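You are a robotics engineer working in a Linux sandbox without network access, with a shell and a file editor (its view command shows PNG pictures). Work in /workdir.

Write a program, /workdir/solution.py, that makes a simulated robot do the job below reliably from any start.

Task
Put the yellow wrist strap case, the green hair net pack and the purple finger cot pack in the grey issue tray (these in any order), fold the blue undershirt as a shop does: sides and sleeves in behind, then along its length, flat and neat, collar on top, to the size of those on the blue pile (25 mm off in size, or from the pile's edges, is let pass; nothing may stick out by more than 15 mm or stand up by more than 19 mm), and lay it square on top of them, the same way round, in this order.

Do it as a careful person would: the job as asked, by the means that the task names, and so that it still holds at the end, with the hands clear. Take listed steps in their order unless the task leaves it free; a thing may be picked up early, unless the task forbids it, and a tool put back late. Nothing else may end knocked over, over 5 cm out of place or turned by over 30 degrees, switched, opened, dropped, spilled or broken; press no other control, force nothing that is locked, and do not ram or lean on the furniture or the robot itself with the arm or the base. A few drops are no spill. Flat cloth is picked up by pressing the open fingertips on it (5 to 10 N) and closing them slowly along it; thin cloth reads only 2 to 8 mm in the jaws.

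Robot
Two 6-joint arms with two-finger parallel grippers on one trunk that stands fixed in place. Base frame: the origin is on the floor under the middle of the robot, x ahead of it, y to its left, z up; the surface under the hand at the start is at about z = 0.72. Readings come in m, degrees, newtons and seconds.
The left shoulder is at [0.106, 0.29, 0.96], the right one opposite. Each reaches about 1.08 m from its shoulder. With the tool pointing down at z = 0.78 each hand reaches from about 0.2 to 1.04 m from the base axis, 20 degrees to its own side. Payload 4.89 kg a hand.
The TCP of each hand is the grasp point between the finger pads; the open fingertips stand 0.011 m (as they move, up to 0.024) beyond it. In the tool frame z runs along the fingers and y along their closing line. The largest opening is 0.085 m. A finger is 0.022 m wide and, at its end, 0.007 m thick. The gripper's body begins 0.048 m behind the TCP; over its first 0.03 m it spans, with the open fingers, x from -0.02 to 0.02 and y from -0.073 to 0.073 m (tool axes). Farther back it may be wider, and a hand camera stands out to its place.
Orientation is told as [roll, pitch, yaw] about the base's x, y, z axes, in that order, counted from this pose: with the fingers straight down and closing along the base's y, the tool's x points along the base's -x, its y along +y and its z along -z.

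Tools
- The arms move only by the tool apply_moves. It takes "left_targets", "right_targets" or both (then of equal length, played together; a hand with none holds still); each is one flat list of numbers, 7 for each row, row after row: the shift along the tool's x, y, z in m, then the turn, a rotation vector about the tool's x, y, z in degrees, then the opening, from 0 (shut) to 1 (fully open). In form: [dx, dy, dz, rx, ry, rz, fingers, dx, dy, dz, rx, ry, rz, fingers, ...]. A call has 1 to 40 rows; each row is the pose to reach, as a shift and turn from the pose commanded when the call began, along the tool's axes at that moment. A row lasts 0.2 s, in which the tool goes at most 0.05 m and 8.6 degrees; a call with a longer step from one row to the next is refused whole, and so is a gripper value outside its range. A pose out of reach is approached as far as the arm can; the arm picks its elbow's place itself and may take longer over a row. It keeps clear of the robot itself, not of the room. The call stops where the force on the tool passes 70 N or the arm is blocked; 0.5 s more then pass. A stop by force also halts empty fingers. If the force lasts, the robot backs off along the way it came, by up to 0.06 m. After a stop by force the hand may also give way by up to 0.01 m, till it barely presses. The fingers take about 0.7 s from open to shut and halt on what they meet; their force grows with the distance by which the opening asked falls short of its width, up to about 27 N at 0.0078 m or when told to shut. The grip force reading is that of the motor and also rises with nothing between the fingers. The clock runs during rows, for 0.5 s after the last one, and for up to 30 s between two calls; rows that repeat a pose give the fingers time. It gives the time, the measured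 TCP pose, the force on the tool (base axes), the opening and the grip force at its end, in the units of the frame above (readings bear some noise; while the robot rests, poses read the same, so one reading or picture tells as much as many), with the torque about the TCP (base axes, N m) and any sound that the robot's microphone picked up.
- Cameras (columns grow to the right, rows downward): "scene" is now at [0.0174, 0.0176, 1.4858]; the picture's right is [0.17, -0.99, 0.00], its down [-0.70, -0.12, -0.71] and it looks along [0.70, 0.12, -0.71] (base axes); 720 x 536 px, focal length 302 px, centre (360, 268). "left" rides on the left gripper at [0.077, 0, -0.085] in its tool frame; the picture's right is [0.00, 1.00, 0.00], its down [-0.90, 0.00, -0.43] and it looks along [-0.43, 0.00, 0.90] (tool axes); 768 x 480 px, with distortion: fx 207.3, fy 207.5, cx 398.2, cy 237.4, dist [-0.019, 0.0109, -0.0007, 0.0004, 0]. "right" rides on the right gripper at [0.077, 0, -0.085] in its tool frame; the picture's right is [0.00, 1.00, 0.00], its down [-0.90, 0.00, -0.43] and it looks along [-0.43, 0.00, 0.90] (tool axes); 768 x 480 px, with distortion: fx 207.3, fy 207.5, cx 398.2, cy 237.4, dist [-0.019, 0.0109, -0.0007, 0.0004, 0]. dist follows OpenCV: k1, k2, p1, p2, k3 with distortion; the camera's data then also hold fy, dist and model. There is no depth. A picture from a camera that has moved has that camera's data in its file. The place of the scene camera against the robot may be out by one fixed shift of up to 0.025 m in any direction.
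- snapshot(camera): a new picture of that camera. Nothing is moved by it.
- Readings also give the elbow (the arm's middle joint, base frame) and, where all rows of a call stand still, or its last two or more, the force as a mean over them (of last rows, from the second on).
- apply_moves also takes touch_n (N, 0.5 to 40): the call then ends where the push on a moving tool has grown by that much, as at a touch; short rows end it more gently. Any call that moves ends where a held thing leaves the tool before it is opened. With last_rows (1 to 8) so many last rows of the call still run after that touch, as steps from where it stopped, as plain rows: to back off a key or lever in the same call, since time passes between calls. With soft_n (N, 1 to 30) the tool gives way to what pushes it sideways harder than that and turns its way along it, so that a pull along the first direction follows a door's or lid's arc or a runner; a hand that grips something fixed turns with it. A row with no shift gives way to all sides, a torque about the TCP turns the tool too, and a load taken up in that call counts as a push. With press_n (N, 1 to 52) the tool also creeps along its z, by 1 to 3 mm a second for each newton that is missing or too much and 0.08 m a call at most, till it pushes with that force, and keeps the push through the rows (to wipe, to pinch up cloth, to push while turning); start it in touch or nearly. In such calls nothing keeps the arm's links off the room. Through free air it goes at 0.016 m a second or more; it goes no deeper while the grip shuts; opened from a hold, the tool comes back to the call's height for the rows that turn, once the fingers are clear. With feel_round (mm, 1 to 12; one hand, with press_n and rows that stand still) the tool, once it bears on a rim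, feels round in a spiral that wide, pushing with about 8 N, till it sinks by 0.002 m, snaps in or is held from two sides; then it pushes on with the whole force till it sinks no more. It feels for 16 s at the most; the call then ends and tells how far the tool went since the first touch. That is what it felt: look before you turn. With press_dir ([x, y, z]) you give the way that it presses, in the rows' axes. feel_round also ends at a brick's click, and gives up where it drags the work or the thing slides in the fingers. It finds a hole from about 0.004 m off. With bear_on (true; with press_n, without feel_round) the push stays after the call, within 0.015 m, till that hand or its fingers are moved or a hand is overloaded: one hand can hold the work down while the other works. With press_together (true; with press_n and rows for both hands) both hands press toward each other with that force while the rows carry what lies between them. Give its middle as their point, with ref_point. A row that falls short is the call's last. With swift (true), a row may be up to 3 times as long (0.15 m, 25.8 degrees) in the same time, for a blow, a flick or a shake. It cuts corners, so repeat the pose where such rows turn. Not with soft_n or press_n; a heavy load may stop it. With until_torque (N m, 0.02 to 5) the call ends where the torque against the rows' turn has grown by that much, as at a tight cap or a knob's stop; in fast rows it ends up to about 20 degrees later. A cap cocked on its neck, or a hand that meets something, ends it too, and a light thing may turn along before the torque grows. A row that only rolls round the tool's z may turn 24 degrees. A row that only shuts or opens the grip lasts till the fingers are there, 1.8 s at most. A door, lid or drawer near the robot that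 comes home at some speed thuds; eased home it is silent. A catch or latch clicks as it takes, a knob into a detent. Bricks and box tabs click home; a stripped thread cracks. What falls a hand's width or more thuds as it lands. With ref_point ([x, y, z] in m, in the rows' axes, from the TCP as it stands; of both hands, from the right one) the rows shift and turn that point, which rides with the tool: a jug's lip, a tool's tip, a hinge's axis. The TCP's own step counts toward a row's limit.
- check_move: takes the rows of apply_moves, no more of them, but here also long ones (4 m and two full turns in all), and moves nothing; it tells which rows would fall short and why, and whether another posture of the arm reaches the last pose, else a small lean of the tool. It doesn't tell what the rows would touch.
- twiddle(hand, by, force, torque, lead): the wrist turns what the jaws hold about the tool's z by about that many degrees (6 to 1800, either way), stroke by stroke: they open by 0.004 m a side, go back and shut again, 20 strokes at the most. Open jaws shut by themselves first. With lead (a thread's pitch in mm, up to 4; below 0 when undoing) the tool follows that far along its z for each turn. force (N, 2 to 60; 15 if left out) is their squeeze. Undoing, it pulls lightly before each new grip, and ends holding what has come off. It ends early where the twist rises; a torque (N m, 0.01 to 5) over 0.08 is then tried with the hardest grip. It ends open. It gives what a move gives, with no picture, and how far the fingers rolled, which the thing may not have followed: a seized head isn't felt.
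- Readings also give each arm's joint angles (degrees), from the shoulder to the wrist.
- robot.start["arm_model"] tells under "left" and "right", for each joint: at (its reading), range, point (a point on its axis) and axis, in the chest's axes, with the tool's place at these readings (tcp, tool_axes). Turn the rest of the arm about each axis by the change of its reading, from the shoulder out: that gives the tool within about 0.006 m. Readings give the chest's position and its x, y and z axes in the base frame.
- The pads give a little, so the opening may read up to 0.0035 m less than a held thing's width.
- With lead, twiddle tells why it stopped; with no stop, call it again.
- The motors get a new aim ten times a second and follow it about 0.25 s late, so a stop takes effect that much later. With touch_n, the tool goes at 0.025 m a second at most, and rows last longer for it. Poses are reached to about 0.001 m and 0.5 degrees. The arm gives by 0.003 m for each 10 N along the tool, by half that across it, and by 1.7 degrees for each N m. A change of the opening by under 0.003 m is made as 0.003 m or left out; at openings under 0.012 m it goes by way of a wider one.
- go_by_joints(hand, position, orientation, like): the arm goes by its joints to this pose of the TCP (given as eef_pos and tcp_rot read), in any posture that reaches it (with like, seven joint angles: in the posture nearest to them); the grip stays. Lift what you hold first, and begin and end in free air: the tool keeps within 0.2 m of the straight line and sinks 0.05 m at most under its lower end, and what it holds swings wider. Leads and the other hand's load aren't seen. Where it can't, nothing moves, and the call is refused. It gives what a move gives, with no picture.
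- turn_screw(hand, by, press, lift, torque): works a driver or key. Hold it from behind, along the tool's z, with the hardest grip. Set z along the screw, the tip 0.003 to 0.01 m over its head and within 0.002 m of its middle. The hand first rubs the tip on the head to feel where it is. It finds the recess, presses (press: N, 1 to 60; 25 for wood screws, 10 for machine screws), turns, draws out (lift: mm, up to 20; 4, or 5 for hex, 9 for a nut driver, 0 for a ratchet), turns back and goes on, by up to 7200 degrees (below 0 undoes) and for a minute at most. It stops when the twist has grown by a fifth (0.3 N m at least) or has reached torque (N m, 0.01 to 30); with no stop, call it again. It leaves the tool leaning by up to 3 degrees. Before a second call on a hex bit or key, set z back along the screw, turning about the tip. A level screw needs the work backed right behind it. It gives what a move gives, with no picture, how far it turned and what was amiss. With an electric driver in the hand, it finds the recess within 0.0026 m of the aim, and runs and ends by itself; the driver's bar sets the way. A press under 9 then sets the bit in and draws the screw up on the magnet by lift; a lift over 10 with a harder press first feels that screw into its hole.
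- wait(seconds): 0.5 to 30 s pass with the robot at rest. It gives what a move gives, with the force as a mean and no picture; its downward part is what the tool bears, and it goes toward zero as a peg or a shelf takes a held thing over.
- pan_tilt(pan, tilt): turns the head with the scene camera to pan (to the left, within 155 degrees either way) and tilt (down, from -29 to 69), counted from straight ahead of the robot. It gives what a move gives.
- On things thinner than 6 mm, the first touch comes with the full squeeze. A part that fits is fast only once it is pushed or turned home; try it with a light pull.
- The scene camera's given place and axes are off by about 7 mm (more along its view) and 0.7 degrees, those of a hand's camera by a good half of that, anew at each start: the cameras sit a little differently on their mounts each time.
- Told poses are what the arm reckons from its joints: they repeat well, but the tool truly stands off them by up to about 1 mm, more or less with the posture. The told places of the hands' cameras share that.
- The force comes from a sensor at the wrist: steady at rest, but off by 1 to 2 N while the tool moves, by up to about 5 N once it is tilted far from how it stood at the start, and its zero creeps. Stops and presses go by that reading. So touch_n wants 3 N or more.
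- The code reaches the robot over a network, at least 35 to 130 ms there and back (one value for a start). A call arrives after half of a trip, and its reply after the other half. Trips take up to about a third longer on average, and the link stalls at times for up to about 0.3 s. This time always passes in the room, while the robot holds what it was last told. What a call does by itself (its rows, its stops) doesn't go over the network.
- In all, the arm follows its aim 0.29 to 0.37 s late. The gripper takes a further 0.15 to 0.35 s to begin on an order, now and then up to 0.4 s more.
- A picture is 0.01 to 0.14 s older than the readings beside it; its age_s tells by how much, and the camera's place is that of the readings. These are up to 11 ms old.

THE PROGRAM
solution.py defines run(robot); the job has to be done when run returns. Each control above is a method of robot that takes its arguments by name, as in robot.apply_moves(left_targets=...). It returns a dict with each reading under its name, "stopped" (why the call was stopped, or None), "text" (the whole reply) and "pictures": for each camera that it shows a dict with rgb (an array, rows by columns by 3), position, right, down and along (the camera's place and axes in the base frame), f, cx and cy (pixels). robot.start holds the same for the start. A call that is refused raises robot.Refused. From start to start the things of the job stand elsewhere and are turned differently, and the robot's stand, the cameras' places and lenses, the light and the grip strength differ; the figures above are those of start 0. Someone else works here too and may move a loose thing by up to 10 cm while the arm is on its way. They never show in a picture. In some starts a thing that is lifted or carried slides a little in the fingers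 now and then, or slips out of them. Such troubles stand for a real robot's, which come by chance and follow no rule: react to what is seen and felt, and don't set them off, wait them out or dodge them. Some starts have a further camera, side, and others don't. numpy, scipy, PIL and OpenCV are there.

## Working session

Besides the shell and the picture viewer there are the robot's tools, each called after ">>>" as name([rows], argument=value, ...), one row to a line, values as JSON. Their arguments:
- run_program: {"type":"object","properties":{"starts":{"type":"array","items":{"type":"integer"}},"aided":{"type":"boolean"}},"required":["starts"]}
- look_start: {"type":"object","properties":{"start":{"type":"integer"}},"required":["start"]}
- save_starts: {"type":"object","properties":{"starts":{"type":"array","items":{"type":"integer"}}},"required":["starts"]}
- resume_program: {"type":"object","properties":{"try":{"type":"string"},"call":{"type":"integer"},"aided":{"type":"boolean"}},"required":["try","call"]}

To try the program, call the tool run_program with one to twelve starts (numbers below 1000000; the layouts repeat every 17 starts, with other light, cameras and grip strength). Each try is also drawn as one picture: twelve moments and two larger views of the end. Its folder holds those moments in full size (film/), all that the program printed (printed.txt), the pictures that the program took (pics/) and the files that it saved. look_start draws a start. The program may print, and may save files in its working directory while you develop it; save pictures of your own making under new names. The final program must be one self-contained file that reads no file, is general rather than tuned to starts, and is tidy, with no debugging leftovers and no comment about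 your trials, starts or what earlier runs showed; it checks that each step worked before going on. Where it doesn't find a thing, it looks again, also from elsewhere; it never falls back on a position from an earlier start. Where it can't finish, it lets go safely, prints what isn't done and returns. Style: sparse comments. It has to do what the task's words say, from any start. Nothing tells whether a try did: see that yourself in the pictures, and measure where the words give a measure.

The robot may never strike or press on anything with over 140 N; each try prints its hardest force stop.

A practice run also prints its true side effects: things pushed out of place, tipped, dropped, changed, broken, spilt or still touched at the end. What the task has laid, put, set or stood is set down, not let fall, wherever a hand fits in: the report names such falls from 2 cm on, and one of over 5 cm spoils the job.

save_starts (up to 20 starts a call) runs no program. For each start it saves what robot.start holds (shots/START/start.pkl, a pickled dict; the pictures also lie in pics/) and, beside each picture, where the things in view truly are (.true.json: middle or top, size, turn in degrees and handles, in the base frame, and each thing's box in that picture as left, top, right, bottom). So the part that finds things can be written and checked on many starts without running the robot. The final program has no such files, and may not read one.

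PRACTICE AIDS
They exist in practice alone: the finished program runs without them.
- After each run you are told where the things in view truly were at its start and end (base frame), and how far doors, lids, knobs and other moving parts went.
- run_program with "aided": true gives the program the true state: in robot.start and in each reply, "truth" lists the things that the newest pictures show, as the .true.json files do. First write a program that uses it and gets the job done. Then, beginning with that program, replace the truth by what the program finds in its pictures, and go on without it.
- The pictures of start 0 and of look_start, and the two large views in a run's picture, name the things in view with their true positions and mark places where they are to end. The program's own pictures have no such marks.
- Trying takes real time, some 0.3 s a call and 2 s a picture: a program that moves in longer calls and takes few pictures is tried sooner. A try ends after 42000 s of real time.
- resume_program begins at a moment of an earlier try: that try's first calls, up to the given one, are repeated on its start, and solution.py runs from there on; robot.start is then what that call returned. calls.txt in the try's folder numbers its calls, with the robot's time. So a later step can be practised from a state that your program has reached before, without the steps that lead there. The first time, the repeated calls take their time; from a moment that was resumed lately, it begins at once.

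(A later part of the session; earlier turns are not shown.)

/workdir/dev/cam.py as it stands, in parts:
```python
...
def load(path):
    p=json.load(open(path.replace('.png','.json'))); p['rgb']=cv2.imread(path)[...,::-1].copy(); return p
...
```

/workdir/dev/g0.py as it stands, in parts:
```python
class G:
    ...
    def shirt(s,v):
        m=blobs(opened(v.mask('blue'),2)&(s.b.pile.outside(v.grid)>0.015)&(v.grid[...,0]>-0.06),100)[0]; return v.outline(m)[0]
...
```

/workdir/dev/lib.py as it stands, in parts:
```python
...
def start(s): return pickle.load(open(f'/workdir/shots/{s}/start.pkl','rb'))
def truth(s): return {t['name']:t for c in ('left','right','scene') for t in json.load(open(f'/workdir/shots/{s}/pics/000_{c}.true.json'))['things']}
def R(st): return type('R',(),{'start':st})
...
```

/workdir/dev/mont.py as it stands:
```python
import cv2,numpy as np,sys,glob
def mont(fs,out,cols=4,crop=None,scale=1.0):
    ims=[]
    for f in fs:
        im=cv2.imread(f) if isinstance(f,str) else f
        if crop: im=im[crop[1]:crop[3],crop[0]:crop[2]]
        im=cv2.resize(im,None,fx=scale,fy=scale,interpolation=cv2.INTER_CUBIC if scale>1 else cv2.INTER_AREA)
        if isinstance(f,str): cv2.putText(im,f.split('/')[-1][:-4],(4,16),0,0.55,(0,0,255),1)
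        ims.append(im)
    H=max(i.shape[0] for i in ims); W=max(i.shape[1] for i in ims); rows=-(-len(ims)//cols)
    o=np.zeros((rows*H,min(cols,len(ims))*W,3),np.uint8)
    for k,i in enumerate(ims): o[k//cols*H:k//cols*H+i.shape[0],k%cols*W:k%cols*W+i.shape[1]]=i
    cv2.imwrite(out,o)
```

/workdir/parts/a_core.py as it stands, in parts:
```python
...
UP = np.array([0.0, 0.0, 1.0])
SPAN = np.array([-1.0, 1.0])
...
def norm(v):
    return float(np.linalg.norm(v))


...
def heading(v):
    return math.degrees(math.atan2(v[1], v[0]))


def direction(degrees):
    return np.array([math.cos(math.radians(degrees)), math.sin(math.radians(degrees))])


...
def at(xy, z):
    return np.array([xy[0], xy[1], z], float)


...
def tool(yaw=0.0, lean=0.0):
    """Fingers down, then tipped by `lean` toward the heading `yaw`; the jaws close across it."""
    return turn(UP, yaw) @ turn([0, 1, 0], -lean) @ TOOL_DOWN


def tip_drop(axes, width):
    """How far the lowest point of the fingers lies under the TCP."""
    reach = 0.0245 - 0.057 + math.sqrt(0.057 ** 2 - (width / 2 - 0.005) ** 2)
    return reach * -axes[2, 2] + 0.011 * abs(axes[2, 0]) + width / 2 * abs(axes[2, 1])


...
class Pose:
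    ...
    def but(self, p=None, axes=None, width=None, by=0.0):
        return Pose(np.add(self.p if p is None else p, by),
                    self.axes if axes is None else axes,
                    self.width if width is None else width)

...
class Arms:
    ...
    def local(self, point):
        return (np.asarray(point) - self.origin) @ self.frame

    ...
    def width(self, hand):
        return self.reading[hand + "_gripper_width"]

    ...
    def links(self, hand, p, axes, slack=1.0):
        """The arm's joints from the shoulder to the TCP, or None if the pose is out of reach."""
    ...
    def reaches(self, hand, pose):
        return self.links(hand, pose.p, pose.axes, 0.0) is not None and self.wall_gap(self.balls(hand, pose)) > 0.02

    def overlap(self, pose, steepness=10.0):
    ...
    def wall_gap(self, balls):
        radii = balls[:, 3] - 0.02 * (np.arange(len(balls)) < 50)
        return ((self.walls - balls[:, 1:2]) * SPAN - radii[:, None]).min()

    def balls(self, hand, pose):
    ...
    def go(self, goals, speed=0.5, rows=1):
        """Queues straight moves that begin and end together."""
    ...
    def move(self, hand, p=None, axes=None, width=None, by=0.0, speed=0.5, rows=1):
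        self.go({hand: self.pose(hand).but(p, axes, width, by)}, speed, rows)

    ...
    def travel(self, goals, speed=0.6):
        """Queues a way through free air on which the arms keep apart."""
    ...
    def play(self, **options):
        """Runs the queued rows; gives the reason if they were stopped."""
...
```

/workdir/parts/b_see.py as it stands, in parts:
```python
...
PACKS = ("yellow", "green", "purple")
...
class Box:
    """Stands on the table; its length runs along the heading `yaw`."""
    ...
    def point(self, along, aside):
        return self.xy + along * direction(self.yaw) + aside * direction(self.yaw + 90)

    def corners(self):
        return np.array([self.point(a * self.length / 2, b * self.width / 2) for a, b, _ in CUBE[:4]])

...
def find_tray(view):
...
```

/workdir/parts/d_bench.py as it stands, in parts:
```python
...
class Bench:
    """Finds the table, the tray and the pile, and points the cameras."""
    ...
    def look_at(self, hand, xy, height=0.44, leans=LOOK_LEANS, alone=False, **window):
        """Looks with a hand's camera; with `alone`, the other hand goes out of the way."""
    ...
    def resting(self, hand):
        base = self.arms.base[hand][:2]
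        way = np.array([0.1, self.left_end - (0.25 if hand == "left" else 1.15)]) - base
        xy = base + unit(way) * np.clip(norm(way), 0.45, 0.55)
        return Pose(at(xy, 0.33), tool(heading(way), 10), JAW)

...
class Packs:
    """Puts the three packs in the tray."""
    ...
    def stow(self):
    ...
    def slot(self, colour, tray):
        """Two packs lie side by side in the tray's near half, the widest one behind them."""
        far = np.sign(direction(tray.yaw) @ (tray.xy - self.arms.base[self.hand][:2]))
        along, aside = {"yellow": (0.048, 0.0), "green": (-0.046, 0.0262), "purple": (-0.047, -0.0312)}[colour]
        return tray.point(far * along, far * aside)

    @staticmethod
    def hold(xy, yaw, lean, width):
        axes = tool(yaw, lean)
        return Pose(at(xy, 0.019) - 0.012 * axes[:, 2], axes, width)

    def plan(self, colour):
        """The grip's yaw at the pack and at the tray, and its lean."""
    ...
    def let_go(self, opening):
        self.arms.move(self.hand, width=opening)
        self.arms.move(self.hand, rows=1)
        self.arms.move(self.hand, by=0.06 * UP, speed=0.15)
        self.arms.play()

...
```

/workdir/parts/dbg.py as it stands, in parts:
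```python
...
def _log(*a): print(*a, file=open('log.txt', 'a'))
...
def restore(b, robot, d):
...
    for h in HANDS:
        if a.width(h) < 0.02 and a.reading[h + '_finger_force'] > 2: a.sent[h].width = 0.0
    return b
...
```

```bash
cd /workdir; cat parts/dbg.py dev/m0.py dev/m1.py dev/m2.py mk.sh; ls dev; nproc
```

```text
import time as _time, pickle as _pickle, traceback as _tb
def _log(*a): print(*a, file=open('log.txt', 'a'))
STRICT = True
class Spy:
    def __init__(s, robot):
        s.r = robot; s.start = robot.start; s.t0 = _time.time(); s.n = 0; s.shirt = None; s.things = {}; s.bench = None; s.Refused = robot.Refused; s.k = 0
        s.note(robot.start); print('wall', _time.strftime('%H:%M:%S'))
    def note(s, r):
        for t in r.get('truth') or []:
            s.things[t['name']] = t
            if t['name'] == 'blue undershirt': s.shirt = t
    def keys(s): return s.bench.arms.local(s.shirt['own_corners'] + [s.shirt['neck']])
    def state(s):
        b = s.bench; a = b.arms; bx = lambda q: q and [*map(float, q.xy), float(q.yaw), float(q.length), float(q.width), float(q.height)]
        return dict(origin=a.origin.tolist(), frame=a.frame.tolist(), left_end=b.left_end and float(b.left_end), tray=bx(b.tray), pile=bx(b.pile), shift={h: np.array(v).tolist() for h, v in b.mount.items()})
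    def __getattr__(s, name):
        def call(**kw):
            l = getattr(s.r, name)(**kw); s.note(l); a = s.bench.arms; s.n += name != 'snapshot'
            head = f"#{s.n} [{_time.time()-s.t0:.0f}s t={l.get('time_s')}]"
            if name == 'snapshot':
                s.k += 1; p = dict(l['pictures'][kw['camera']]); cv2.imwrite(f'v{s.k:03d}.png', np.array(p.pop('rgb'))[..., ::-1])
                _pickle.dump(dict(pic=p, name=kw['camera'], reading={k: v for k, v in a.reading.items() if k != 'pictures'}, truth=l.get('truth'), **s.state()), open(f'v{s.k:03d}.pkl', 'wb'))
                t = [t for t in l.get('truth') or [] if t['name'] == 'blue undershirt']
                _log(f'  snap v{s.k:03d}', kw['camera'], *([np.round(s.keys(), 3).tolist(), 'top', t[0]['top_z']] if t else []))
            else:
                hs = [h for h in HANDS if h + '_targets' in kw]
                _log(head, name if name != 'apply_moves' else len(kw[hs[0] + '_targets']) // 7, *[f'{k}={v}' for k, v in kw.items() if 'targets' not in k and k != 'swift'],
                      *[f"|{h[0]} {np.round(a.local(l[h+'_eef_pos']),3).tolist()} F{np.round(l[h+'_wrist_force'] @ a.frame, 1).tolist()} w{l[h+'_gripper_width']}".replace(', ', ',') for h in hs], ('STOP ' + l['stopped'][10:70]) if l['stopped'] else '')
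            if STRICT and l.get('stopped') and 'touch_n' not in kw and 'held thing' not in l['stopped']: raise RuntimeError(l['stopped'])
            return l
        return call
def restore(b, robot, d):
    b.robot, b.arms = robot, Arms(robot); a = b.arms; a.set_frame(np.array(d['origin']), np.array(d['frame'])); b.left_end = d['left_end']; a.walls = np.array([-1.44, 0.04]) + d['left_end'] if d['left_end'] else a.walls
    b.mount = {h: list(np.array(v).reshape(-1, 3)) for h, v in d['shift'].items()}; b.tray, b.pile = [d[k] and Box(*d[k]) for k in ('tray', 'pile')]
    for h in HANDS:
        if a.width(h) < 0.02 and a.reading[h + '_finger_force'] > 2: a.sent[h].width = 0.0
    return b
def begin(robot, state=None):
    if robot.start['time_s'] > 1: state = STATES[round(robot.snapshot(camera='scene')['pictures']['scene']['f'], 3)]
    r = Spy(robot); r.bench = restore(Bench.__new__(Bench), r, state) if state else Bench(r); return r.bench
def logged(f):
    def run(robot):
        try: f(robot)
        except Exception: _log('FAIL', *[f'{q.name}:{q.lineno}' for q in _tb.extract_tb(__import__('sys').exc_info()[2])], _tb.format_exc().splitlines()[-1])
    return run
_play = Arms.play
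def _spyplay(s, **kw):
    q = {h: list(s.queue[h]) or [s.sent[h]] for h in HANDS}
    try: return _play(s, **kw)
    except Trouble:
        n = max(map(len, q.values())); P = [{h: q[h][min(i, len(q[h]) - 1)] for h in HANDS} for i in range(n)]; G = [s.gap(p) for p in P]; i = int(np.argmin(G))
        _log('gaps', np.round(G, 2).tolist(), *[(h, np.round(p.p, 3), np.round(p.axes[:, 2], 2), s.links(h, p.p, p.axes) is not None, round(s.roll(h, p))) for h, p in P[i].items()]); raise
Arms.play = _spyplay
_slide = Packs.slide
def _spyslide(s, *a):
    v = _slide(s, *a); _log('slide', v.round(4)); return v
Packs.slide = _spyslide

def stereo(b,x,y,z=0.0,hand='right'):
    for dx,dy in ((0.02,0.08),(0.02,-0.08),(0.0,0)): v=b.look_at(hand,[x+dx+0.03,y+dy],0.29+z,leans=(-8,0,10,20),alone=True)
    _log('STEREO',b.robot.k,x,y,z)
STAGES=['trail','take_diagonal','take_neck','fold_far_side','fold_near_side','fold_length','lay_on_pile']
def chain(robot,first=None,last='lay_on_pile',arg=None):
    b=begin(robot); r=b.robot
    if not first:
        b.find_table(); b.find_pile(); Packs(b).stow(); b.arms.play(); r.pan_tilt(pan=0,tilt=35); _log('STATE',r.state())
    s=Shirt(b)
    for n in STAGES[STAGES.index(first or 'trail'):STAGES.index(last)+1]:
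        b.arms.play(); _log('STAGE',n,'t',b.arms.reading['time_s'],arg if arg is None else arg.round(4).tolist()); arg=getattr(s,n)(*([] if arg is None else [arg]))
    if last=='lay_on_pile': stereo(b,*b.pile.xy,b.pile.height)
    return s
@logged
def run(robot): chain(robot)
@logged
def run(robot): chain(robot,'fold_length')
(cat parts/?_*.py parts/dbg.py; python dev/states.py; for n in "$@"; do cat dev/$n.py; done) > solution.py; python -m py_compile solution.py
base0.py
both.sh
calls.py
cam.py
cloth.py
core_old.py
dry.py
e1.py
e2.py
e3.py
e4.py
e5.py
e6.py
e_common.py
f1.py
f2.py
f3.py
f_bag.py
f_lay.py
fake.py
fm.py
g0.py
jit.py
kin.py
lay.py
layouts.pkl
lib.py
load.py
load1.txt
load2.txt
log.txt
m0.py
m1.py
m2.py
mklay.py
mont.py
p1.py
p2.py
p3.py
pr.py
rv.py
sh.py
st.py
states.py
t1.py
t2.py
t3.py
t4.py
two.sh
x1.py
x2.py
x3.py
x4.py
z.py
2
```

```bash
cd /workdir/dev; cat kin.py; cat st.py; cat sh.py; cat calls.py; cat states.py; cat mklay.py
```

```text
"""kin.py [layouts] [first stage]: the shirt's moves on a kinematic dummy with recorded outlines"""
from lib import *
import os,copy,traceback
LAY=pickle.load(open('layouts.pkl','rb')); TD=TOOL_DOWN
class Dummy:
    def __init__(s,st): s.start=s.l=dict(st,stopped=None)
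    def apply_moves(s,**kw):
        l=dict(s.l)
        for h in HANDS:
            if h+'_targets' in kw:
                q=np.array(kw[h+'_targets'][-7:]); n=len(kw[h+'_targets'])//7; A=Rotation.from_euler('xyz',l[h+'_tcp_rot'],degrees=True).as_matrix()@TD
                if 'touch_n' in kw: q[:3]*=0.6
                l[h+'_eef_pos']=l[h+'_eef_pos']+A@q[:3]; l[h+'_tcp_rot']=Rotation.from_matrix(A@Rotation.from_rotvec(q[3:6],degrees=True).as_matrix()@TD).as_euler('xyz',degrees=True)
                l[h+'_gripper_width']=round(max(q[6]*0.085,0.009),4); l[h+'_wrist_force']=np.array([0,0,8.])
        l['time_s']=round(l['time_s']+0.5+0.2*n,1); s.l=l; return l
REC={}
def rec(k):
    if k not in REC: c=getcam(('038_18',k)); REC[k]=View(c),c.b.pile
    return REC[k]
def moved(k,d,cut=None):
    v,p=rec(k); v=copy.copy(v)
    if cut is not None: v.cool=np.where(v.grid[...,1]<cut,0,v.cool)
    v.cool=np.where(v.covered_by(p,0.02),0,v.cool); d=np.float32(d); v.grid=v.grid+d; v.corner=v.corner+d; v.eye=v.eye+at(d,0); return v
exec(open('m0.py').read().split('def chain')[0])
if __name__=='__main__':
  for s in eval(sys.argv[1]) if sys.argv[1:] else range(17):
    d=LAY[s]; b=restore(Bench.__new__(Bench),Dummy(start(s)),d); a=b.arms; a.travel({h:b.resting(h) for h in HANDS}); a.play(); S=Shirt(b); out=[]; open('log.txt','w')
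    def look(name,**w):
        dy=[0,S.mid_y-0.011]; r=name=='right'
        return {'trail':lambda:moved(22,d['heap']-LAY[1]['heap']),'take_diagonal':lambda:moved(24,dy),'take_neck':lambda:moved(25,dy),'fold_far_side':lambda:moved(26+r,dy),'fold_near_side':lambda:moved(28+r,dy),'fold_length':lambda:moved(30+r,[0,dy[1]+getattr(S,'shift',0)]),'lay_on_pile':lambda:moved(30,[0,dy[1]+getattr(S,'shift',0)],0.015)}[n]()
    b.look=look; b.measure_pile=lambda:None; arg=None; t0=time.time()
    for n in STAGES[STAGES.index((sys.argv+['trail']*2)[2] if len(sys.argv)>2 else 'trail'):]:
        try: arg=getattr(S,n)(*([] if arg is None else [arg])); a.play()
        except Trouble as e:
            out.append((n,[f'{q.name}:{q.lineno-OFF}' if q.name in STAGES else q.name for OFF in [sum(len(open(f).readlines()) for f in sorted(glob.glob('/workdir/parts/[a-e]_*.py')))] for q in traceback.extract_tb(e.__traceback__)[1:4]],str(e)[:45],open('log.txt').read().split('] ',1)[-1].replace('array','').replace(' ','').strip())); open('log.txt','w')
            if n in('fold_length','lay_on_pile'): break
            b.robot.l=dict(start(s),stopped=None); a.reading=b.robot.l; a.queue={h:[] for h in HANDS}; a.set_frame(a.origin,a.frame)
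    print(s,'mid %.2f'%S.mid_y,'t',a.reading['time_s'],'cpu %.0f'%(time.time()-t0),*out)
"""st.py run[,run]: height maps of the STEREO sets"""
from lib import *
import re
def heights(cams,x,y,z0,half=0.23):
    g=np.stack(np.meshgrid(np.arange(x+half,x-half,-0.00125),np.arange(y+half,y-half,-0.00125),indexing='ij'),-1).astype(np.float32); zs=np.arange(z0-0.01,z0+0.08,0.002); B=lambda a,s:cv2.GaussianBlur(a,(0,0),s)
    gr=[np.log(np.float32(c.picture['rgb']).mean(2)+2) for c in cams]; ms=[1-c.robot_mask() for c in cams]; S=[]
    for z in zs:
        P=[c.project(np.insert(g,2,z,axis=2)) for c in cams]; I=[cv2.remap(a,p,None,cv2.INTER_CUBIC) for a,p in zip(gr,P)]; I=[B(a,0.8)-B(a,3) for a in I]; I=[a/np.sqrt(B(a*a,3)+1e-6)*cv2.remap(m,p,None,0) for a,m,p in zip(I,ms,P)]
        S.append(B(sum(I[i]*I[j] for i in range(len(I)) for j in range(i)),5))
    S=ndimage.gaussian_filter1d(np.array(S),0.7,axis=0); Z=ndimage.median_filter(zs[S.argmax(0)],9); c=cams[-1]; rgb=cv2.remap(c.rgb,c.project(np.dstack([g,Z])),None,1)
    return g,Z-z0,rgb,S.max(0)
if __name__=='__main__':
  ims=[]
  for r in sys.argv[1].split(','):
    for k,x,y,z in re.findall(r'STEREO (\S+) (\S+) (\S+) (\S+)',open(rundir(r)+'/log.txt').read()):
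        cams=[getcam((r,int(k)-i)) for i in (2,1,0)]; g,Z,rgb,q=heights(cams,float(x),float(y),float(z)); m=ndimage.binary_fill_holes(rgb[...,2]>1.3*rgb[...,0])
        if not float(z): m&=cams[0].b.pile.outside(g)>0.015
        m=~grown(~m,6)&(q>0.7); p=np.percentile(Z[m],[10,50,90,99.5])*1000; im=cv2.applyColorMap(np.uint8((Z/0.06).clip(0,1)*255),cv2.COLORMAP_JET); im[~m]=0; a=np.uint8(rgb.clip(0,255))[...,::-1].copy()
        t=cams[-1].T.get('blue undershirt'); cv2.putText(a,cams[-1].tag+(' top %d'%((t['top_z']-0.72-float(z))*1000) if t else ''),(4,16),0,0.5,(0,0,255),1); cv2.putText(im,'p10,50,90,max %d %d %d %d'%tuple(p),(4,16),0,0.5,(255,255,255),1); ims+=[a,im]
  mont(ims,'/workdir/v/a.png',4,scale=1)
"""sh.py run[,run] [first snap] [cols] [scale]: log and pictures"""
from lib import *
import re
def brief(a,b,t):
    out=[]; last=None
    for l in re.sub(a,b,t).split('\n'):
        if l.count('w0.08')==2 and 'STOP' not in l: continue
        if 'snap v' in l:
            if l[18:]==last or len(l)<20: continue
            last=l[18:]
        out.append(l)
    return '\n'.join(out)
ims=[]; A=sys.argv[1:]+['']*4
for r in A[0].split(','):
    txt=open(rundir(r)+'/log.txt').read(); txt=txt.split('STATE')[-1].split('\n',1)[1] if 'STATE' in txt else txt
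    if 'q' not in A[1]: print(re.sub(r'STOP .*','STOP',brief(r'\[\d+s t=([\d.]+)\]',r't\1',txt)).replace(', ',',').replace('[0.','[.').replace(',0.',',.').replace('-0.','-.').replace('np.float64',''))
    for k in re.findall(r'snap v(\d+)',txt):
        c=getcam((r,int(k)))
        if any(f'STEREO {int(k)+i} ' in txt for i in (0,1,2)): continue
        if c.name=='scene':
            if 'h' in A[1]: continue
            u=c.project(np.array([0.2,-0.03,0.2])); f=c.picture['f']; im=cv2.getRectSubPix(cv2.resize(np.ascontiguousarray(c.picture['rgb'][...,::-1]),None,fx=400/f,fy=400/f),(500,400),tuple((u*400/f).tolist())); cv2.putText(im,c.tag,(4,16),0,0.5,(0,255,255),1)
        else:
            if 's' in A[1]: continue
            y=c.b.pile.corners()[:,1].max(); y=y-0.15 if c.eye[1]>y+0.1 else y-0.4; v=View(c,x=(-0.12,0.68),y=(y,y+1.0)); im=show(v,[],c.tag,pts=[v.behind(p[:2],p[2]) for p in c.keys])
        ims.append(im)
mont(ims,'/workdir/v/a.png',int(A[2] or 4),scale=float(A[3] or 0.8))
import sys,re
D='/workdir/runs/'+sys.argv[1].replace('_','_start'); C=open(D+'/calls.txt').read().split('\n')
for l in open(D+'/log.txt'):
    if l.startswith('STAGE'):
        t=float(l.split()[3]); m=[c for c in C if re.search(r'\b%.1f\b'%t,c[:40])]; print(l.strip(),'|',m[-1][:40] if m else None)
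import glob,pickle,os
S={}
for r in sorted(glob.glob('/workdir/runs/*')):
    if int(r.split('/')[-1][:3])<15 or not os.path.exists(r+'/log.txt'): continue
    L=[l for l in open(r+'/log.txt') if l.startswith('STATE')]
    if not L: continue
    st=eval(L[-1][6:])
    for f in glob.glob(r+'/v???.pkl'): S[round(pickle.load(open(f,'rb'))['pic']['f'],3)]=st
print('STATES =',S)
from lib import *
out={}
for s in range(17):
    st=start(s); a=Arms(R(st)); T=truth(s)
    sh=Camera(a,'right',st['pictures']['right']).mount_error(); v=View(Camera(a,'right',st['pictures']['right'],sh),(-0.1,1.1),(-0.9,0.7)); sc,an,d=find_edge(v,np.arange(-70,70,0.5))
    a.set_frame(a.origin+at(direction(an)*d,0),turn(UP,an)); E=[find_edge(View(Camera(a,c,st['pictures'][c]),x=(0,0.6),y=(0.2,0.9)),[-90]) for c in ('right','scene','left')]
    L=-E[0][2] if s!=14 else -E[2][2]
    t=T['blue undershirt']; tr=a.local(T['tray']['top']); P=None
    for c in ('right','scene'): P=P or find_pile(View(Camera(a,c,st['pictures'][c])),0.057)
    if not P:
        pts=[]
        for c in ('right','scene'):
            v=View(Camera(a,c,st['pictures'][c])); m=blobs(opened(v.mask('blue'),3)&(v.grid[...,1]<L-0.83),500)
            if m: p,tt=v.outline(m[0]); pts.append((v.eye,p[tt]))
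        f=optimize.least_squares(lambda q:np.concatenate([outside(Box(*q,0.34,0.271,0.057).shadow(e),p) for e,p in pts]),[0.3,L-1.07,0],x_scale=[1,1,1000],loss='soft_l1',f_scale=0.003); P=Box(*f.x,0.34,0.271,0.057)
    out[s]=dict(origin=a.origin,frame=a.frame,left_end=L,tray=[*tr[:2],wrap(T['tray']['yaw']-an+90,180),0.204,0.134,0.035],pile=[*P.xy,P.yaw,0.34,0.271,0.057],shift={h:[0,0,0] for h in HANDS},heap=a.local(t['centre'])[:2])
    print(s,np.round(out[s]['pile'][:3],2),[(round(e[0],1),round(-e[2],2)) for e in E if e[2]])
pickle.dump(out,open('layouts.pkl','wb'))
```

```bash
cd /workdir; ls runs | tail -30; ls runs/040_start41 | head -80 | tr '\n' ' '; cat runs/040_start41/log.txt | sed -n '/STAGE fold_length/,$p' | cut -c1-260
```

```text
016_start21
017_start21
018_start21
019_start21
020_start21
021_start21
022_start21
023_start21
024_start21
025_start21
026_start21
027_start21
028_start21
029_start21
030_start21
031_start21
032_start21
033_start21
034_start21
035_start21
036_start18
036_start38
037_start18
037_start38
038_start18
038_start38
039_start24
039_start38
040_start35
040_start41
calls.txt film.png log.txt printed.txt solution.py v001.pkl v001.png v002.pkl v002.png v003.pkl v003.png v004.pkl v004.png v005.pkl v005.png v006.pkl v006.png v007.pkl v007.png v008.pkl v008.png v009.pkl v009.png v010.pkl v010.png v011.pkl v011.png v012.pkl v012.png v013.pkl v013.png v014.pkl v014.png v015.pkl v015.png v016.pkl v016.png v017.pkl v017.png v018.pkl v018.png v019.pkl v019.png v020.pkl v020.png v021.pkl v021.png v022.pkl v022.png v023.pkl v023.png v024.pkl v024.png v025.pkl v025.png v026.pkl v026.png v027.pkl v027.png v028.pkl v028.png v029.pkl v029.png v030.pkl v030.png v031.pkl v031.png v032.pkl v032.png v033.pkl v033.png v034.pkl v034.png v035.pkl v035.png v036.pkl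 v036.png v037.pkl v037.png v038.pkl STAGE fold_length t 176.4 None
#75 [1132s t=178.3] 6 |l [0.126,0.306,0.33] F[-0.1,0.4,-0.4] w0.0852 |r [0.115,-0.242,0.123] F[2.0,1.0,0.5] w0.0348 
  snap v034 left [[0.206, -0.25, 0.008], [0.081, -0.238, 0.02], [0.204, 0.288, 0.016], [0.069, 0.289, 0.005], [0.162, 0.408, 0.002]] top 0.755
#76 [1135s t=180.6] 7 |l [0.126,0.305,0.33] F[0.4,0.3,-0.3] w0.0852 |r [0.124,-0.135,0.331] F[-0.4,-0.9,0.6] w0.0848 
  snap v035 right [[0.206, -0.25, 0.008], [0.081, -0.238, 0.02], [0.204, 0.288, 0.016], [0.069, 0.289, 0.005], [0.162, 0.408, 0.002]] top 0.755
#77 [1165s t=185.2] 18 |l [0.037,-0.24,0.025] F[-1.0,-0.1,2.6] w0.0036 |r [0.293,-0.233,0.096] F[1.1,0.8,1.0] w0.0504 
#78 [1232s t=190.0] 17 |l [0.044,-0.228,0.034] F[0.2,0.5,-0.8] w0.0036 |r [0.287,-0.222,0.026] F[1.2,0.9,1.5] w0.0036 
#79 [1309s t=195.7] 25 |l [0.025,-0.225,0.318] F[-0.1,0.7,-0.9] w0.0036 |r [0.265,-0.226,0.318] F[0.1,0.6,0.8] w0.0032 
  snap v036 left [[0.18, -0.229, 0.283], [0.059, -0.195, 0.295], [0.202, 0.008, 0.016], [0.068, 0.007, 0.005], [0.159, 0.128, 0.002]] top 1.038
#80 [1322s t=196.8] 1 |l [0.029,-0.218,0.319] F[-0.2,0.4,-1.1] w0.0036 |r [0.268,-0.22,0.318] F[0.3,0.7,0.5] w0.0032 
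  snap v037 left [[0.182, -0.22, 0.284], [0.062, -0.188, 0.296], [0.202, 0.008, 0.015], [0.068, 0.007, 0.005], [0.159, 0.128, 0.002]] top 1.038
#81 [1365s t=199.9] 11 |l [0.033,0.11,0.046] F[-0.1,1.1,-1.5] w0.0036 |r [0.259,0.105,0.049] F[0.2,-0.7,0.6] w0.0032 
#82 [1392s t=202.0] 4 |l [0.027,0.139,0.124] F[-0.2,1.7,-2.1] w0.0356 |r [0.245,0.123,0.132] F[0.1,-1.1,0.2] w0.0352 
STAGE lay_on_pile t 202.0 [[0.0093, 0.1176], [0.2925, 0.1173]]
#83 [1398s t=204.2] 7 |l [0.092,0.322,0.33] F[-0.2,0.5,-0.8] w0.0852 |r [0.225,-0.464,0.37] F[0.7,0.2,0.4] w0.0852 
  snap v038 right [[0.206, 0.117, 0.019], [0.056, 0.095, 0.006], [0.201, 0.02, 0.013], [0.068, 0.014, 0.005], [0.156, 0.136, 0.002]] top 0.767
#84 [1400s t=206.1] 4 |l [0.136,-0.023,0.33] F[-0.4,0.7,-0.3] w0.0852 |r [0.077,-0.574,0.33] F[0.7,-0.4,0.5] w0.0852 
  snap v039 left [[0.206, 0.117, 0.019], [0.056, 0.095, 0.006], [0.201, 0.02, 0.013], [0.068, 0.014, 0.005], [0.156, 0.136, 0.002]] top 0.767
#85 [1439s t=211.1] 19 |l [0.286,0.096,0.028] F[0.0,1.6,2.4] w0.0048 |r [0.014,0.109,0.098] F[0.7,-0.1,0.7] w0.048 
#86 [1519s t=215.2] 17 |l [0.281,0.083,0.037] F[-0.3,0.0,1.3] w0.004 |r [0.021,0.1,0.028] F[0.0,0.5,4.7] w0.006 
#87 [1620s t=221.0] 22 |l [0.275,0.09,0.028] F[0.8,2.2,1.2] w0.0081 |r [0.029,0.089,0.037] F[0.9,0.3,1.8] w0.006 
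#88 [1714s t=226.8] 21 |l [0.259,-0.193,0.313] F[-0.7,1.3,-1.7] w0.0075 |r [0.023,-0.19,0.313] F[0.2,0.3,-0.3] w0.006 
#89 [1802s t=232.4] 24 |l [0.312,-0.313,0.104] F[-1.1,-0.8,-0.6] w0.0075 |r [0.342,-0.568,0.109] F[-0.4,2.5,0.7] w0.006 
#90 [1845s t=234.9] 5 |l [0.295,-0.287,0.178] F[-0.5,2.0,-1.3] w0.0348 |r [0.353,-0.584,0.109] F[-0.4,1.2,0.9] w0.006 
#91 [1875s t=238.6] 11 |l [0.094,0.322,0.33] F[0.0,0.3,-0.4] w0.0848 |r [0.337,-0.383,0.254] F[0.5,0.4,0.2] w0.0852 
  snap v040 right [[0.372, -0.407, 0.075], [0.353, -0.548, 0.07], [0.238, -0.426, 0.064], [0.191, -0.475, 0.068], [0.368, -0.436, 0.066]] top 0.821
#92 [1878s t=240.9] 3 |l [0.093,0.322,0.33] F[-0.1,0.8,-0.3] w0.0848 |r [0.336,-0.543,0.254] F[0.8,0.5,0.2] w0.0852 
  snap v041 right [[0.372, -0.407, 0.075], [0.353, -0.548, 0.07], [0.238, -0.426, 0.064], [0.191, -0.475, 0.068], [0.368, -0.436, 0.066]] top 0.821
#93 [1880s t=243.0] 2 |l [0.093,0.322,0.33] F[-0.3,0.4,-0.3] w0.0852 |r [0.317,-0.464,0.254] F[0.6,0.4,-0.7] w0.0852 
  snap v042 right [[0.372, -0.407, 0.075], [0.353, -0.548, 0.07], [0.238, -0.426, 0.064], [0.191, -0.475, 0.068], [0.368, -0.436, 0.066]] top 0.821
STEREO 42 0.23548672485351563 -0.46273968505859375 0.05818404861360718
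```

```bash
cd /workdir/dev; python - <<'E'
import pickle,numpy as np
from lib import *
L=pickle.load(open('layouts.pkl','rb'))
for s,d in L.items():
    b=restore(Bench.__new__(Bench),R(start(s)),d); a=b.arms
    c=b.pile.corners()
    print(s,'ang %.0f'%heading(a.frame[:,0]),'L',a.base['left'][:2].round(2),'R',a.base['right'][:2].round(2),'end %.2f'%d['left_end'],'pile',np.round(d['pile'][:3],2),'tray',np.round(d['tray'][:3],2),'heap',d['heap'].round(2))
E
cat lib.py; python sh.py 040_41 q 6 0.55 >/dev/null
```

```text
0 ang 0 L [-0.49  0.42] R [-0.5  -0.42] end 0.57 pile [  0.32  -0.51 -19.43] tray [ 0.49  0.24 19.5 ] heap [ 0.19 -0.09]
1 ang 0 L [-0.44  0.42] R [-0.44 -0.42] end 0.57 pile [ 0.36 -0.51 -1.68] tray [  0.45   0.36 -11.  ] heap [ 0.29 -0.05]
2 ang -0 L [-0.5   0.42] R [-0.49 -0.42] end 0.62 pile [  0.28  -0.4  -13.33] tray [0.37 0.46 2.5 ] heap [ 0.25 -0.08]
3 ang 0 L [-0.44  0.42] R [-0.45 -0.42] end 0.55 pile [ 0.31 -0.56  0.37] tray [  0.49   0.28 -34.5 ] heap [ 0.22 -0.17]
4 ang 0 L [-0.4   0.42] R [-0.4  -0.42] end 0.63 pile [ 0.3  -0.5  -2.93] tray [  0.43   0.4  -33.  ] heap [ 0.23 -0.03]
5 ang 0 L [-0.4   0.42] R [-0.4  -0.42] end 0.62 pile [ 0.29 -0.38 -5.45] tray [0.44 0.27 5.  ] heap [0.19 0.01]
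6 ang 0 L [-0.4   0.42] R [-0.4  -0.42] end 0.62 pile [ 0.37 -0.41  2.17] tray [ 0.45  0.41 27.  ] heap [ 0.26 -0.01]
7 ang 0 L [-0.45  0.42] R [-0.45 -0.42] end 0.57 pile [ 0.23 -0.46  0.49] tray [ 0.37  0.27 -1.  ] heap [ 0.22 -0.15]
8 ang 0 L [-0.4   0.42] R [-0.4  -0.42] end 0.63 pile [  0.33  -0.45 -18.14] tray [ 0.44  0.36 27.  ] heap [ 0.32 -0.07]
9 ang 0 L [-0.44  0.42] R [-0.45 -0.42] end 0.57 pile [  0.3   -0.46 -17.07] tray [ 0.39  0.33 27.5 ] heap [ 0.26 -0.12]
10 ang 0 L [-0.4   0.42] R [-0.4  -0.42] end 0.62 pile [ 0.27 -0.56  6.77] tray [ 0.44  0.41 35.  ] heap [0.28 0.02]
11 ang 0 L [-0.4   0.42] R [-0.4  -0.42] end 0.62 pile [ 0.28 -0.44 16.83] tray [0.49 0.35 9.  ] heap [0.27 0.01]
12 ang 0 L [-0.44  0.42] R [-0.45 -0.42] end 0.55 pile [ 0.29 -0.57 17.53] tray [ 0.38  0.33 -3.5 ] heap [ 0.2  -0.14]
13 ang -45 L [-0.72  0.34] R [-0.12 -0.25] end 0.57 pile [ 0.31 -0.57 -4.93] tray [ 0.42  0.27 35.  ] heap [ 0.26 -0.05]
14 ang -45 L [-0.82  0.34] R [-0.22 -0.25] end 0.62 pile [ 0.29 -0.57  4.97] tray [0.38 0.33 1.  ] heap [ 0.25 -0.07]
15 ang 0 L [-0.4   0.42] R [-0.4  -0.42] end 0.68 pile [ 0.25 -0.39 11.98] tray [ 0.42  0.38 32.  ] heap [ 0.3  -0.01]
16 ang 0 L [-0.4   0.42] R [-0.4  -0.42] end 0.66 pile [  0.35  -0.36 -16.3 ] tray [0.38 0.36 2.  ] heap [0.29 0.07]
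import glob,pickle,json,time,sys
from mont import mont
exec(''.join(open(f).read() for f in sorted(glob.glob('/workdir/parts/?_*.py'))))
def start(s): return pickle.load(open(f'/workdir/shots/{s}/start.pkl','rb'))
def truth(s): return {t['name']:t for c in ('left','right','scene') for t in json.load(open(f'/workdir/shots/{s}/pics/000_{c}.true.json'))['things']}
def R(st): return type('R',(),{'start':st})
def show(v,polys=(),label='',mask=None,scale=1,pts=()):
    im=(v.rgb*190).clip(0,255).astype(np.uint8)[...,::-1].copy(); im[~v.seen]=im[~v.seen]//2+np.uint8([0,0,50])
    if mask is not None: im[mask&grown(~mask,1)]=(0,255,255)
    im=cv2.resize(im,None,fx=scale,fy=scale,interpolation=cv2.INTER_AREA if scale<1 else cv2.INTER_CUBIC); c=lambda p:((((np.array(p)-v.corner)/v.step+0.5)*scale-0.5)*8).astype(np.int32)
    for p in polys: cv2.polylines(im,[c(p)],True,(0,0,255),1,cv2.LINE_AA,3)
    for p in pts: cv2.circle(im,tuple(c(p[:2]).tolist()),24,(0,200,0),-1,cv2.LINE_AA,3)
    im=im.transpose(1,0,2)[::-1,::-1].copy()
    for i,l in enumerate(str(label).split('\n')): cv2.putText(im,l,(4,16+16*i),0,0.5,(0,255,255),1)
    return im
exec(open('/workdir/parts/dbg.py').read())
def rundir(r): return sorted(glob.glob(f'/workdir/runs/{r}*'))[-1] if '_' not in str(r) else '/workdir/runs/'+r.replace('_','_start')
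def snaps(r): return sorted(glob.glob(rundir(r)+'/v???.pkl'))
def getcam(f):
    if isinstance(f,tuple): f=f'{rundir(f[0])}/v{f[1]:03d}.pkl'
    d=pickle.load(open(f,'rb')); b=restore(Bench.__new__(Bench),R(d['reading']),d); p=dict(d['pic'],rgb=cv2.imread(f[:-3]+'png')[...,::-1])
    c=Camera(b.arms,d['name'],p,*b.mount.get(d['name'],())); c.b=b; c.d=d; c.T={t['name']:t for t in d['truth'] or []}; c.tag=f.split('/')[-2].replace('start','')+' '+f[-7:-4]
    t=c.T.get('blue undershirt'); c.keys=b.arms.local(t['own_corners']+[t['neck']]) if t else []; return c
```

View /workdir/v/a.png

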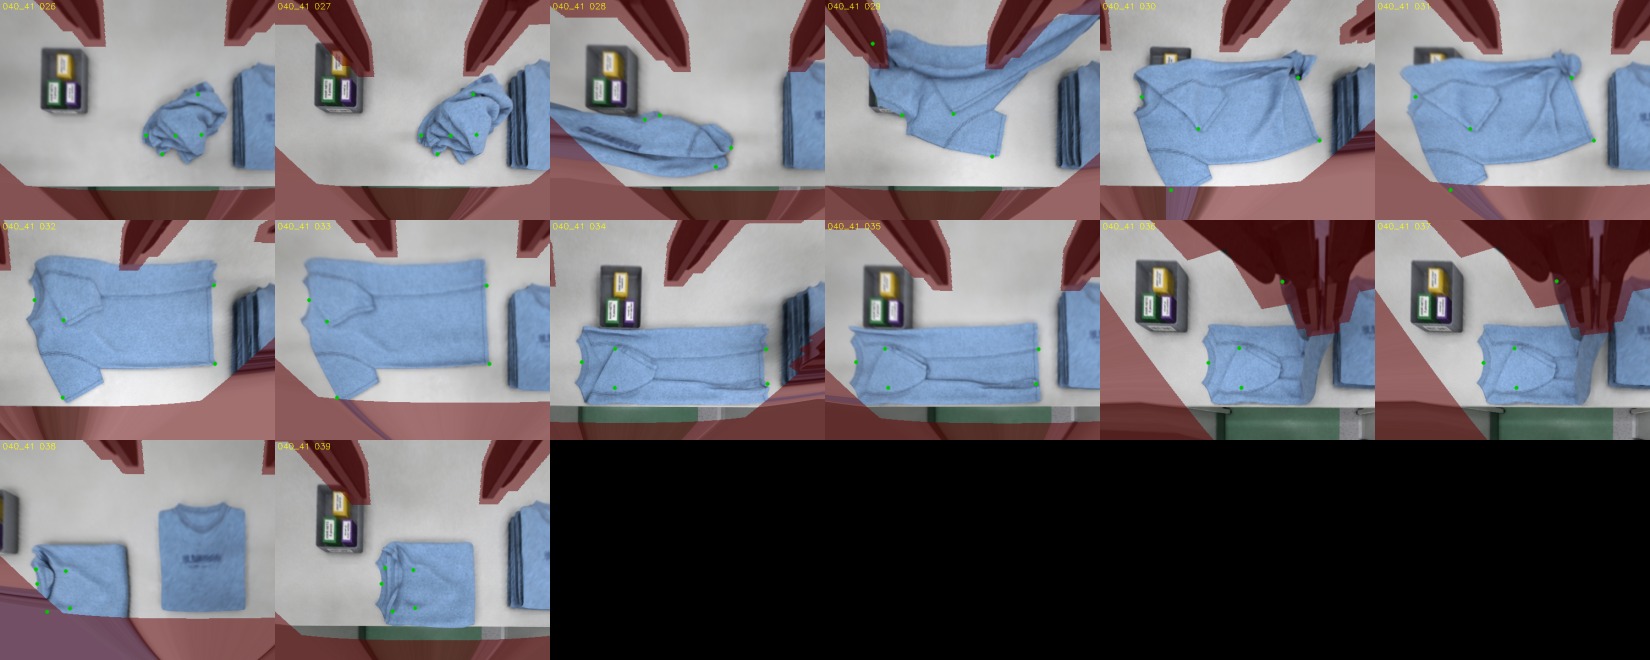

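```bash
cd /workdir/dev; python - <<'E'
from lib import *
ims=[]
for s in (0,2,3,8,12,13,14,15):
    im=np.ascontiguousarray(start(s)['pictures']['scene']['rgb'][...,::-1]); im=cv2.resize(im,(540,402)); cv2.putText(im,str(s),(4,16),0,0.6,(0,255,255),2); ims.append(im)
mont(ims,'/workdir/v/a.png',4,scale=0.8)
E
```

```text
(no output)
```

View /workdir/v/a.png

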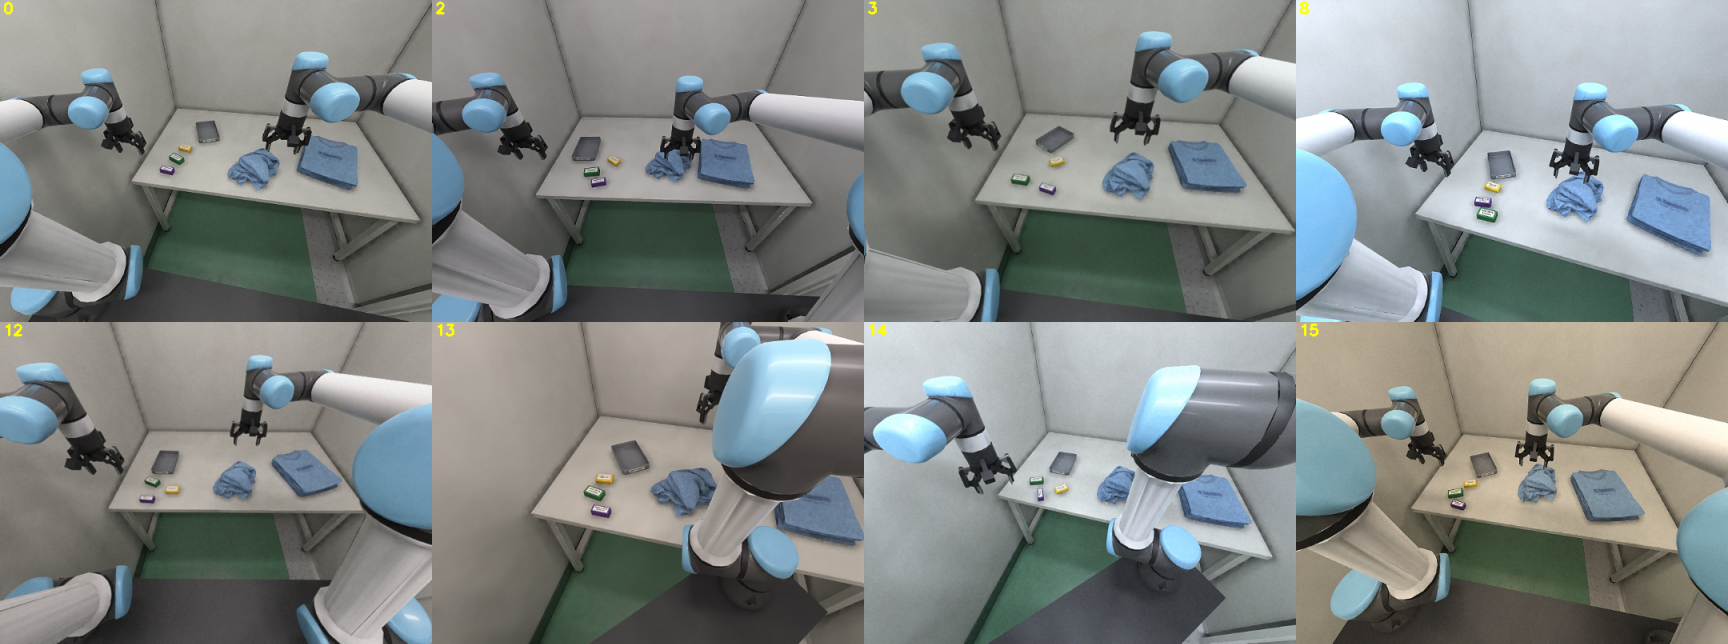

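```bash
cd /workdir; python - <<'E'
import re
def sub(f,a,b):
    s=open(f).read(); assert s.count(a)==1,(f,a,s.count(a)); open(f,'w').write(s.replace(a,b))
sub('parts/a_core.py','''        return self.links(hand, pose.p, pose.axes, 0.0) is not None and self.wall_gap(self.balls(hand, pose)) > 0.02
''','''        if self.links(hand, pose.p, pose.axes, 0.0) is None:
            return False
        balls = self.balls(hand, pose)
        return self.wall_gap(balls) > 0.018 and (balls[:80, 2] - balls[:80, 3]).min() > 0
''')
sub('parts/a_core.py','''        radii = balls[:, 3] - 0.02 * (np.arange(len(balls)) < 50)
        return ((self.walls - balls[:, 1:2]) * SPAN - radii[:, None]).min()
''','''        return ((self.walls - balls[:, 1:2]) * SPAN - balls[:, 3:]).min()
''')
sub('parts/d_bench.py','''        """Two packs lie side by side in the tray's near half, the widest one behind them."""
        far = np.sign(direction(tray.yaw) @ (tray.xy - self.arms.base[self.hand][:2]))
        along, aside = {"yellow": (0.048, 0.0), "green": (-0.046, 0.0262), "purple": (-0.047, -0.0312)}[colour]
        return tray.point(far * along, far * aside)
''','''        """The widest pack lies in the tray's near half, the others side by side behind it."""
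        return tray.point(*{"yellow": (-0.048, 0.005), "green": (0.046, 0.0262), "purple": (0.047, -0.0312)}[colour])
''')
open('parts/d_bench.py','a').write('''
    def rim(self, tray, lean):
        """The fingers astride the tray's right wall."""
        axes = tool(tray.yaw, lean)
        return Pose(at(tray.point(0.034 - tray.length / 2, 0.0015 - tray.width / 2), 0.012 + tip_drop(axes, 0)), axes, 0.028)

    def lean_for(self, *trays):
        return next((lean for lean in (0, 15, 28, 38)
                     if all(self.arms.reaches(self.hand, self.rim(tray, lean).but(by=z * UP))
                            for tray in trays for z in (0, 0.06))), None)

    def parking(self):
        """A place for the tray that leaves the table's front part to the shirt."""
        tray = self.bench.tray
        places = (Box(x, self.bench.left_end - 0.12, 0, tray.length, tray.width, tray.height)
                  for x in np.arange(0.66, tray.xy[0], -0.01))
        return next((place for place in places if self.lean_for(tray, place) is not None), tray)

    def move_tray(self, goal):
        arms, hand, bench = self.arms, self.hand, self.bench
        for _ in range(4):
            xy = bench.tray.xy
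            tray = bench.tray = find_tray(bench.look_at(hand, xy, 0.3, x=(0.1, 0.79), y=xy[1] + SPAN * 0.25)) or bench.tray
            lean = self.lean_for(tray, goal)
            if lean is None or norm(tray.xy - goal.xy) < 0.015 and abs(tray.yaw - goal.yaw) < 8:
                break
            pose = self.rim(tray, lean)
            arms.travel({hand: pose.but(by=0.06 * UP)})
            arms.go({hand: pose.but(by=0.03 * UP)}, 0.2)
            arms.play()
            arms.go({hand: pose}, 0.2)
            if not arms.play(touch_n=5):
                arms.move(hand, width=0.0)
                arms.play()
            if 0.0008 < arms.width(hand) < 0.008:
                arms.go({hand: self.rim(goal, lean).but(width=0.0, by=0.001 * UP)}, 0.12)
                bench.tray = goal
            self.let_go(pose.width)
        arms.travel({hand: bench.resting(hand)})
        return norm(bench.tray.xy - goal.xy) < 0.03
''')
sub('dev/m0.py','Packs(b).stow(); b.arms.play();','P=Packs(b); P.stow(); _log("home",b.tray.xy,b.tray.yaw); P.move_tray(P.parking()); b.arms.play();')
E
cd dev; cat > park.py <<'E'
from lib import *
LAY=pickle.load(open('layouts.pkl','rb'))
for s,d in LAY.items():
    b=restore(Bench.__new__(Bench),R(start(s)),d); P=Packs(b); g=P.parking(); P.found={c:Box(0.15,b.left_end-0.2,20,0.08,0.04,0.028) for c in PACKS}
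    print(s,P.hand,b.tray.xy.round(2),g.xy.round(2),P.lean_for(b.tray,g),[P.plan(c)[2] for c in PACKS])
E
python park.py; sed -i 's/d=LAY\[s\]; b=restore(Bench.__new__(Bench),Dummy(start(s)),d); a=b.arms;/d=LAY[s]; b=restore(Bench.__new__(Bench),Dummy(start(s)),d); a=b.arms; b.tray=Packs(b).parking();/' kin.py; time python kin.py '[0,1,2,3,4,5,6,7,8,9,10,11,12,15,16]'
```

```text
0 mid 0.08 t 100.1 cpu 3 ('lay_on_pile', ['lay_on_pile:175', 'scoop', 'check'], 'a move is out of reach or brings the arms too', "('left',([0.294,0.286,0.028]),([-0.37,-0.44,-0.82]),True,53)('right',([0.052,0.302,0.1]),([0.31,-0.15,-0.94]),True,13)")
1 mid 0.04 t 99.7 cpu 2 ('lay_on_pile', ['lay_on_pile:175', 'scoop', 'check'], 'a move is out of reach or brings the arms too', "('left',([0.294,0.286,0.028]),([-0.37,-0.44,-0.82]),True,53)('right',([0.052,0.302,0.1]),([0.31,-0.15,-0.94]),True,16)")
2 mid 0.18 t 121.9 cpu 2
3 mid -0.02 t 97.6 cpu 2 ('lay_on_pile', ['lay_on_pile:175', 'scoop', 'check'], 'a move is out of reach or brings the arms too', "('left',([0.292,0.284,0.028]),([-0.44,-0.37,-0.82]),True,61)('right',([0.056,0.301,0.098]),([0.21,-0.21,-0.95]),True,7)")
4 mid 0.05 t 121.5 cpu 2
5 mid 0.18 t 122.5 cpu 2
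6 mid 0.14 t 122.1 cpu 2
7 mid 0.08 t 100.5 cpu 2 ('lay_on_pile', ['lay_on_pile:175', 'scoop', 'check'], 'a move is out of reach or brings the arms too', "('left',([0.294,0.286,0.028]),([-0.37,-0.44,-0.82]),True,53)('right',([0.052,0.302,0.1]),([0.31,-0.15,-0.94]),True,16)")
8 mid 0.14 t 122.3 cpu 2
9 mid 0.13 t 56.1 cpu 2 ('take_diagonal', ['take_diagonal:58', 'stretch', '_spyplay'], 'a move is out of reach or brings the arms too', "('left',([0.12,0.426,0.544]),([-0.,-0.,-1.]),True,104)('right',([0.12,-0.334,0.544]),([0.,-0.,-1.]),True,-5)") ('take_neck', ['take_neck:72', 'stretch', '_spyplay'], 'a move is out of reach or brings the arms too', "('left',([0.12,0.424,0.509]),([-0.,-0.,-1.]),True,104)('right',([0.12,-0.263,0.639]),([-0.,0.,-1.]),True,2)") ('lay_on_pile', ['lay_on_pile:175', 'scoop', 'check'], 'a move is out of reach or brings the arms too', "('left',([0.294,0.286,0.028]),([-0.37,-0.44,-0.82]),True,53)('right',([0.052,0.302,0.1]),([0.31,-0.15,-0.94]),True,15)")
10 mid 0.01 t 122.1 cpu 2
11 mid 0.15 t 122.5 cpu 2
12 mid 0.02 t 99.5 cpu 2 ('lay_on_pile', ['lay_on_pile:175', 'scoop', 'check'], 'a move is out of reach or brings the arms too', "('left',([0.292,0.288,0.028]),([-0.44,-0.37,-0.82]),True,61)('right',([0.056,0.305,0.098]),([0.21,-0.21,-0.95]),True,7)")
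15 mid 0.19 t 122.9 cpu 2
16 mid 0.23 t 122.5 cpu 2Traceback (most recent call last):
  File "/workdir/dev/park.py", line 5, in <module>
    print(s,P.hand,b.tray.xy.round(2),g.xy.round(2),P.lean_for(b.tray,g),[P.plan(c)[2] for c in PACKS])
                                                                          ~~~~~~^^^
  File "<string>", line 795, in plan
lib.Trouble: the purple pack or its place in the tray is out of reach

real	0m31.790s
user	0m30.617s
sys	0m1.536s
```

```bash
cd /workdir/dev; cat > park.py <<'E'
from lib import *
LAY=pickle.load(open('layouts.pkl','rb'))
for s,d in LAY.items():
    b=restore(Bench.__new__(Bench),R(start(s)),d); P=Packs(b); g=P.parking(); a=b.arms; T=truth(s)
    print(s,P.hand,b.tray.xy.round(2),g.xy.round(2),P.lean_for(b.tray,g),[next((l for l in range(0,60,3) if all(a.reaches(P.hand,P.hold(P.slot(c,b.tray),b.tray.yaw+180,-l,0.06).but(by=UP*z)) for z in (-0.01,0.1))),None) for c in PACKS],[a.local(t['top'])[:2].round(2).tolist() for n,t in T.items() if any(c in n for c in PACKS)])
E
python park.py
```

```text
Traceback (most recent call last):
  File "/workdir/dev/park.py", line 5, in <module>
    print(s,P.hand,b.tray.xy.round(2),g.xy.round(2),P.lean_for(b.tray,g),[next((l for l in range(0,60,3) if all(a.reaches(P.hand,P.hold(P.slot(c,b.tray),b.tray.yaw+180,-l,0.06).but(by=UP*z)) for z in (-0.01,0.1))),None) for c in PACKS],[a.local(t['top'])[:2].round(2).tolist() for n,t in T.items() if any(c in n for c in PACKS)])
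                                                                                                                                                                                                                                                     ~^^^^^^^
KeyError: 'top'
```

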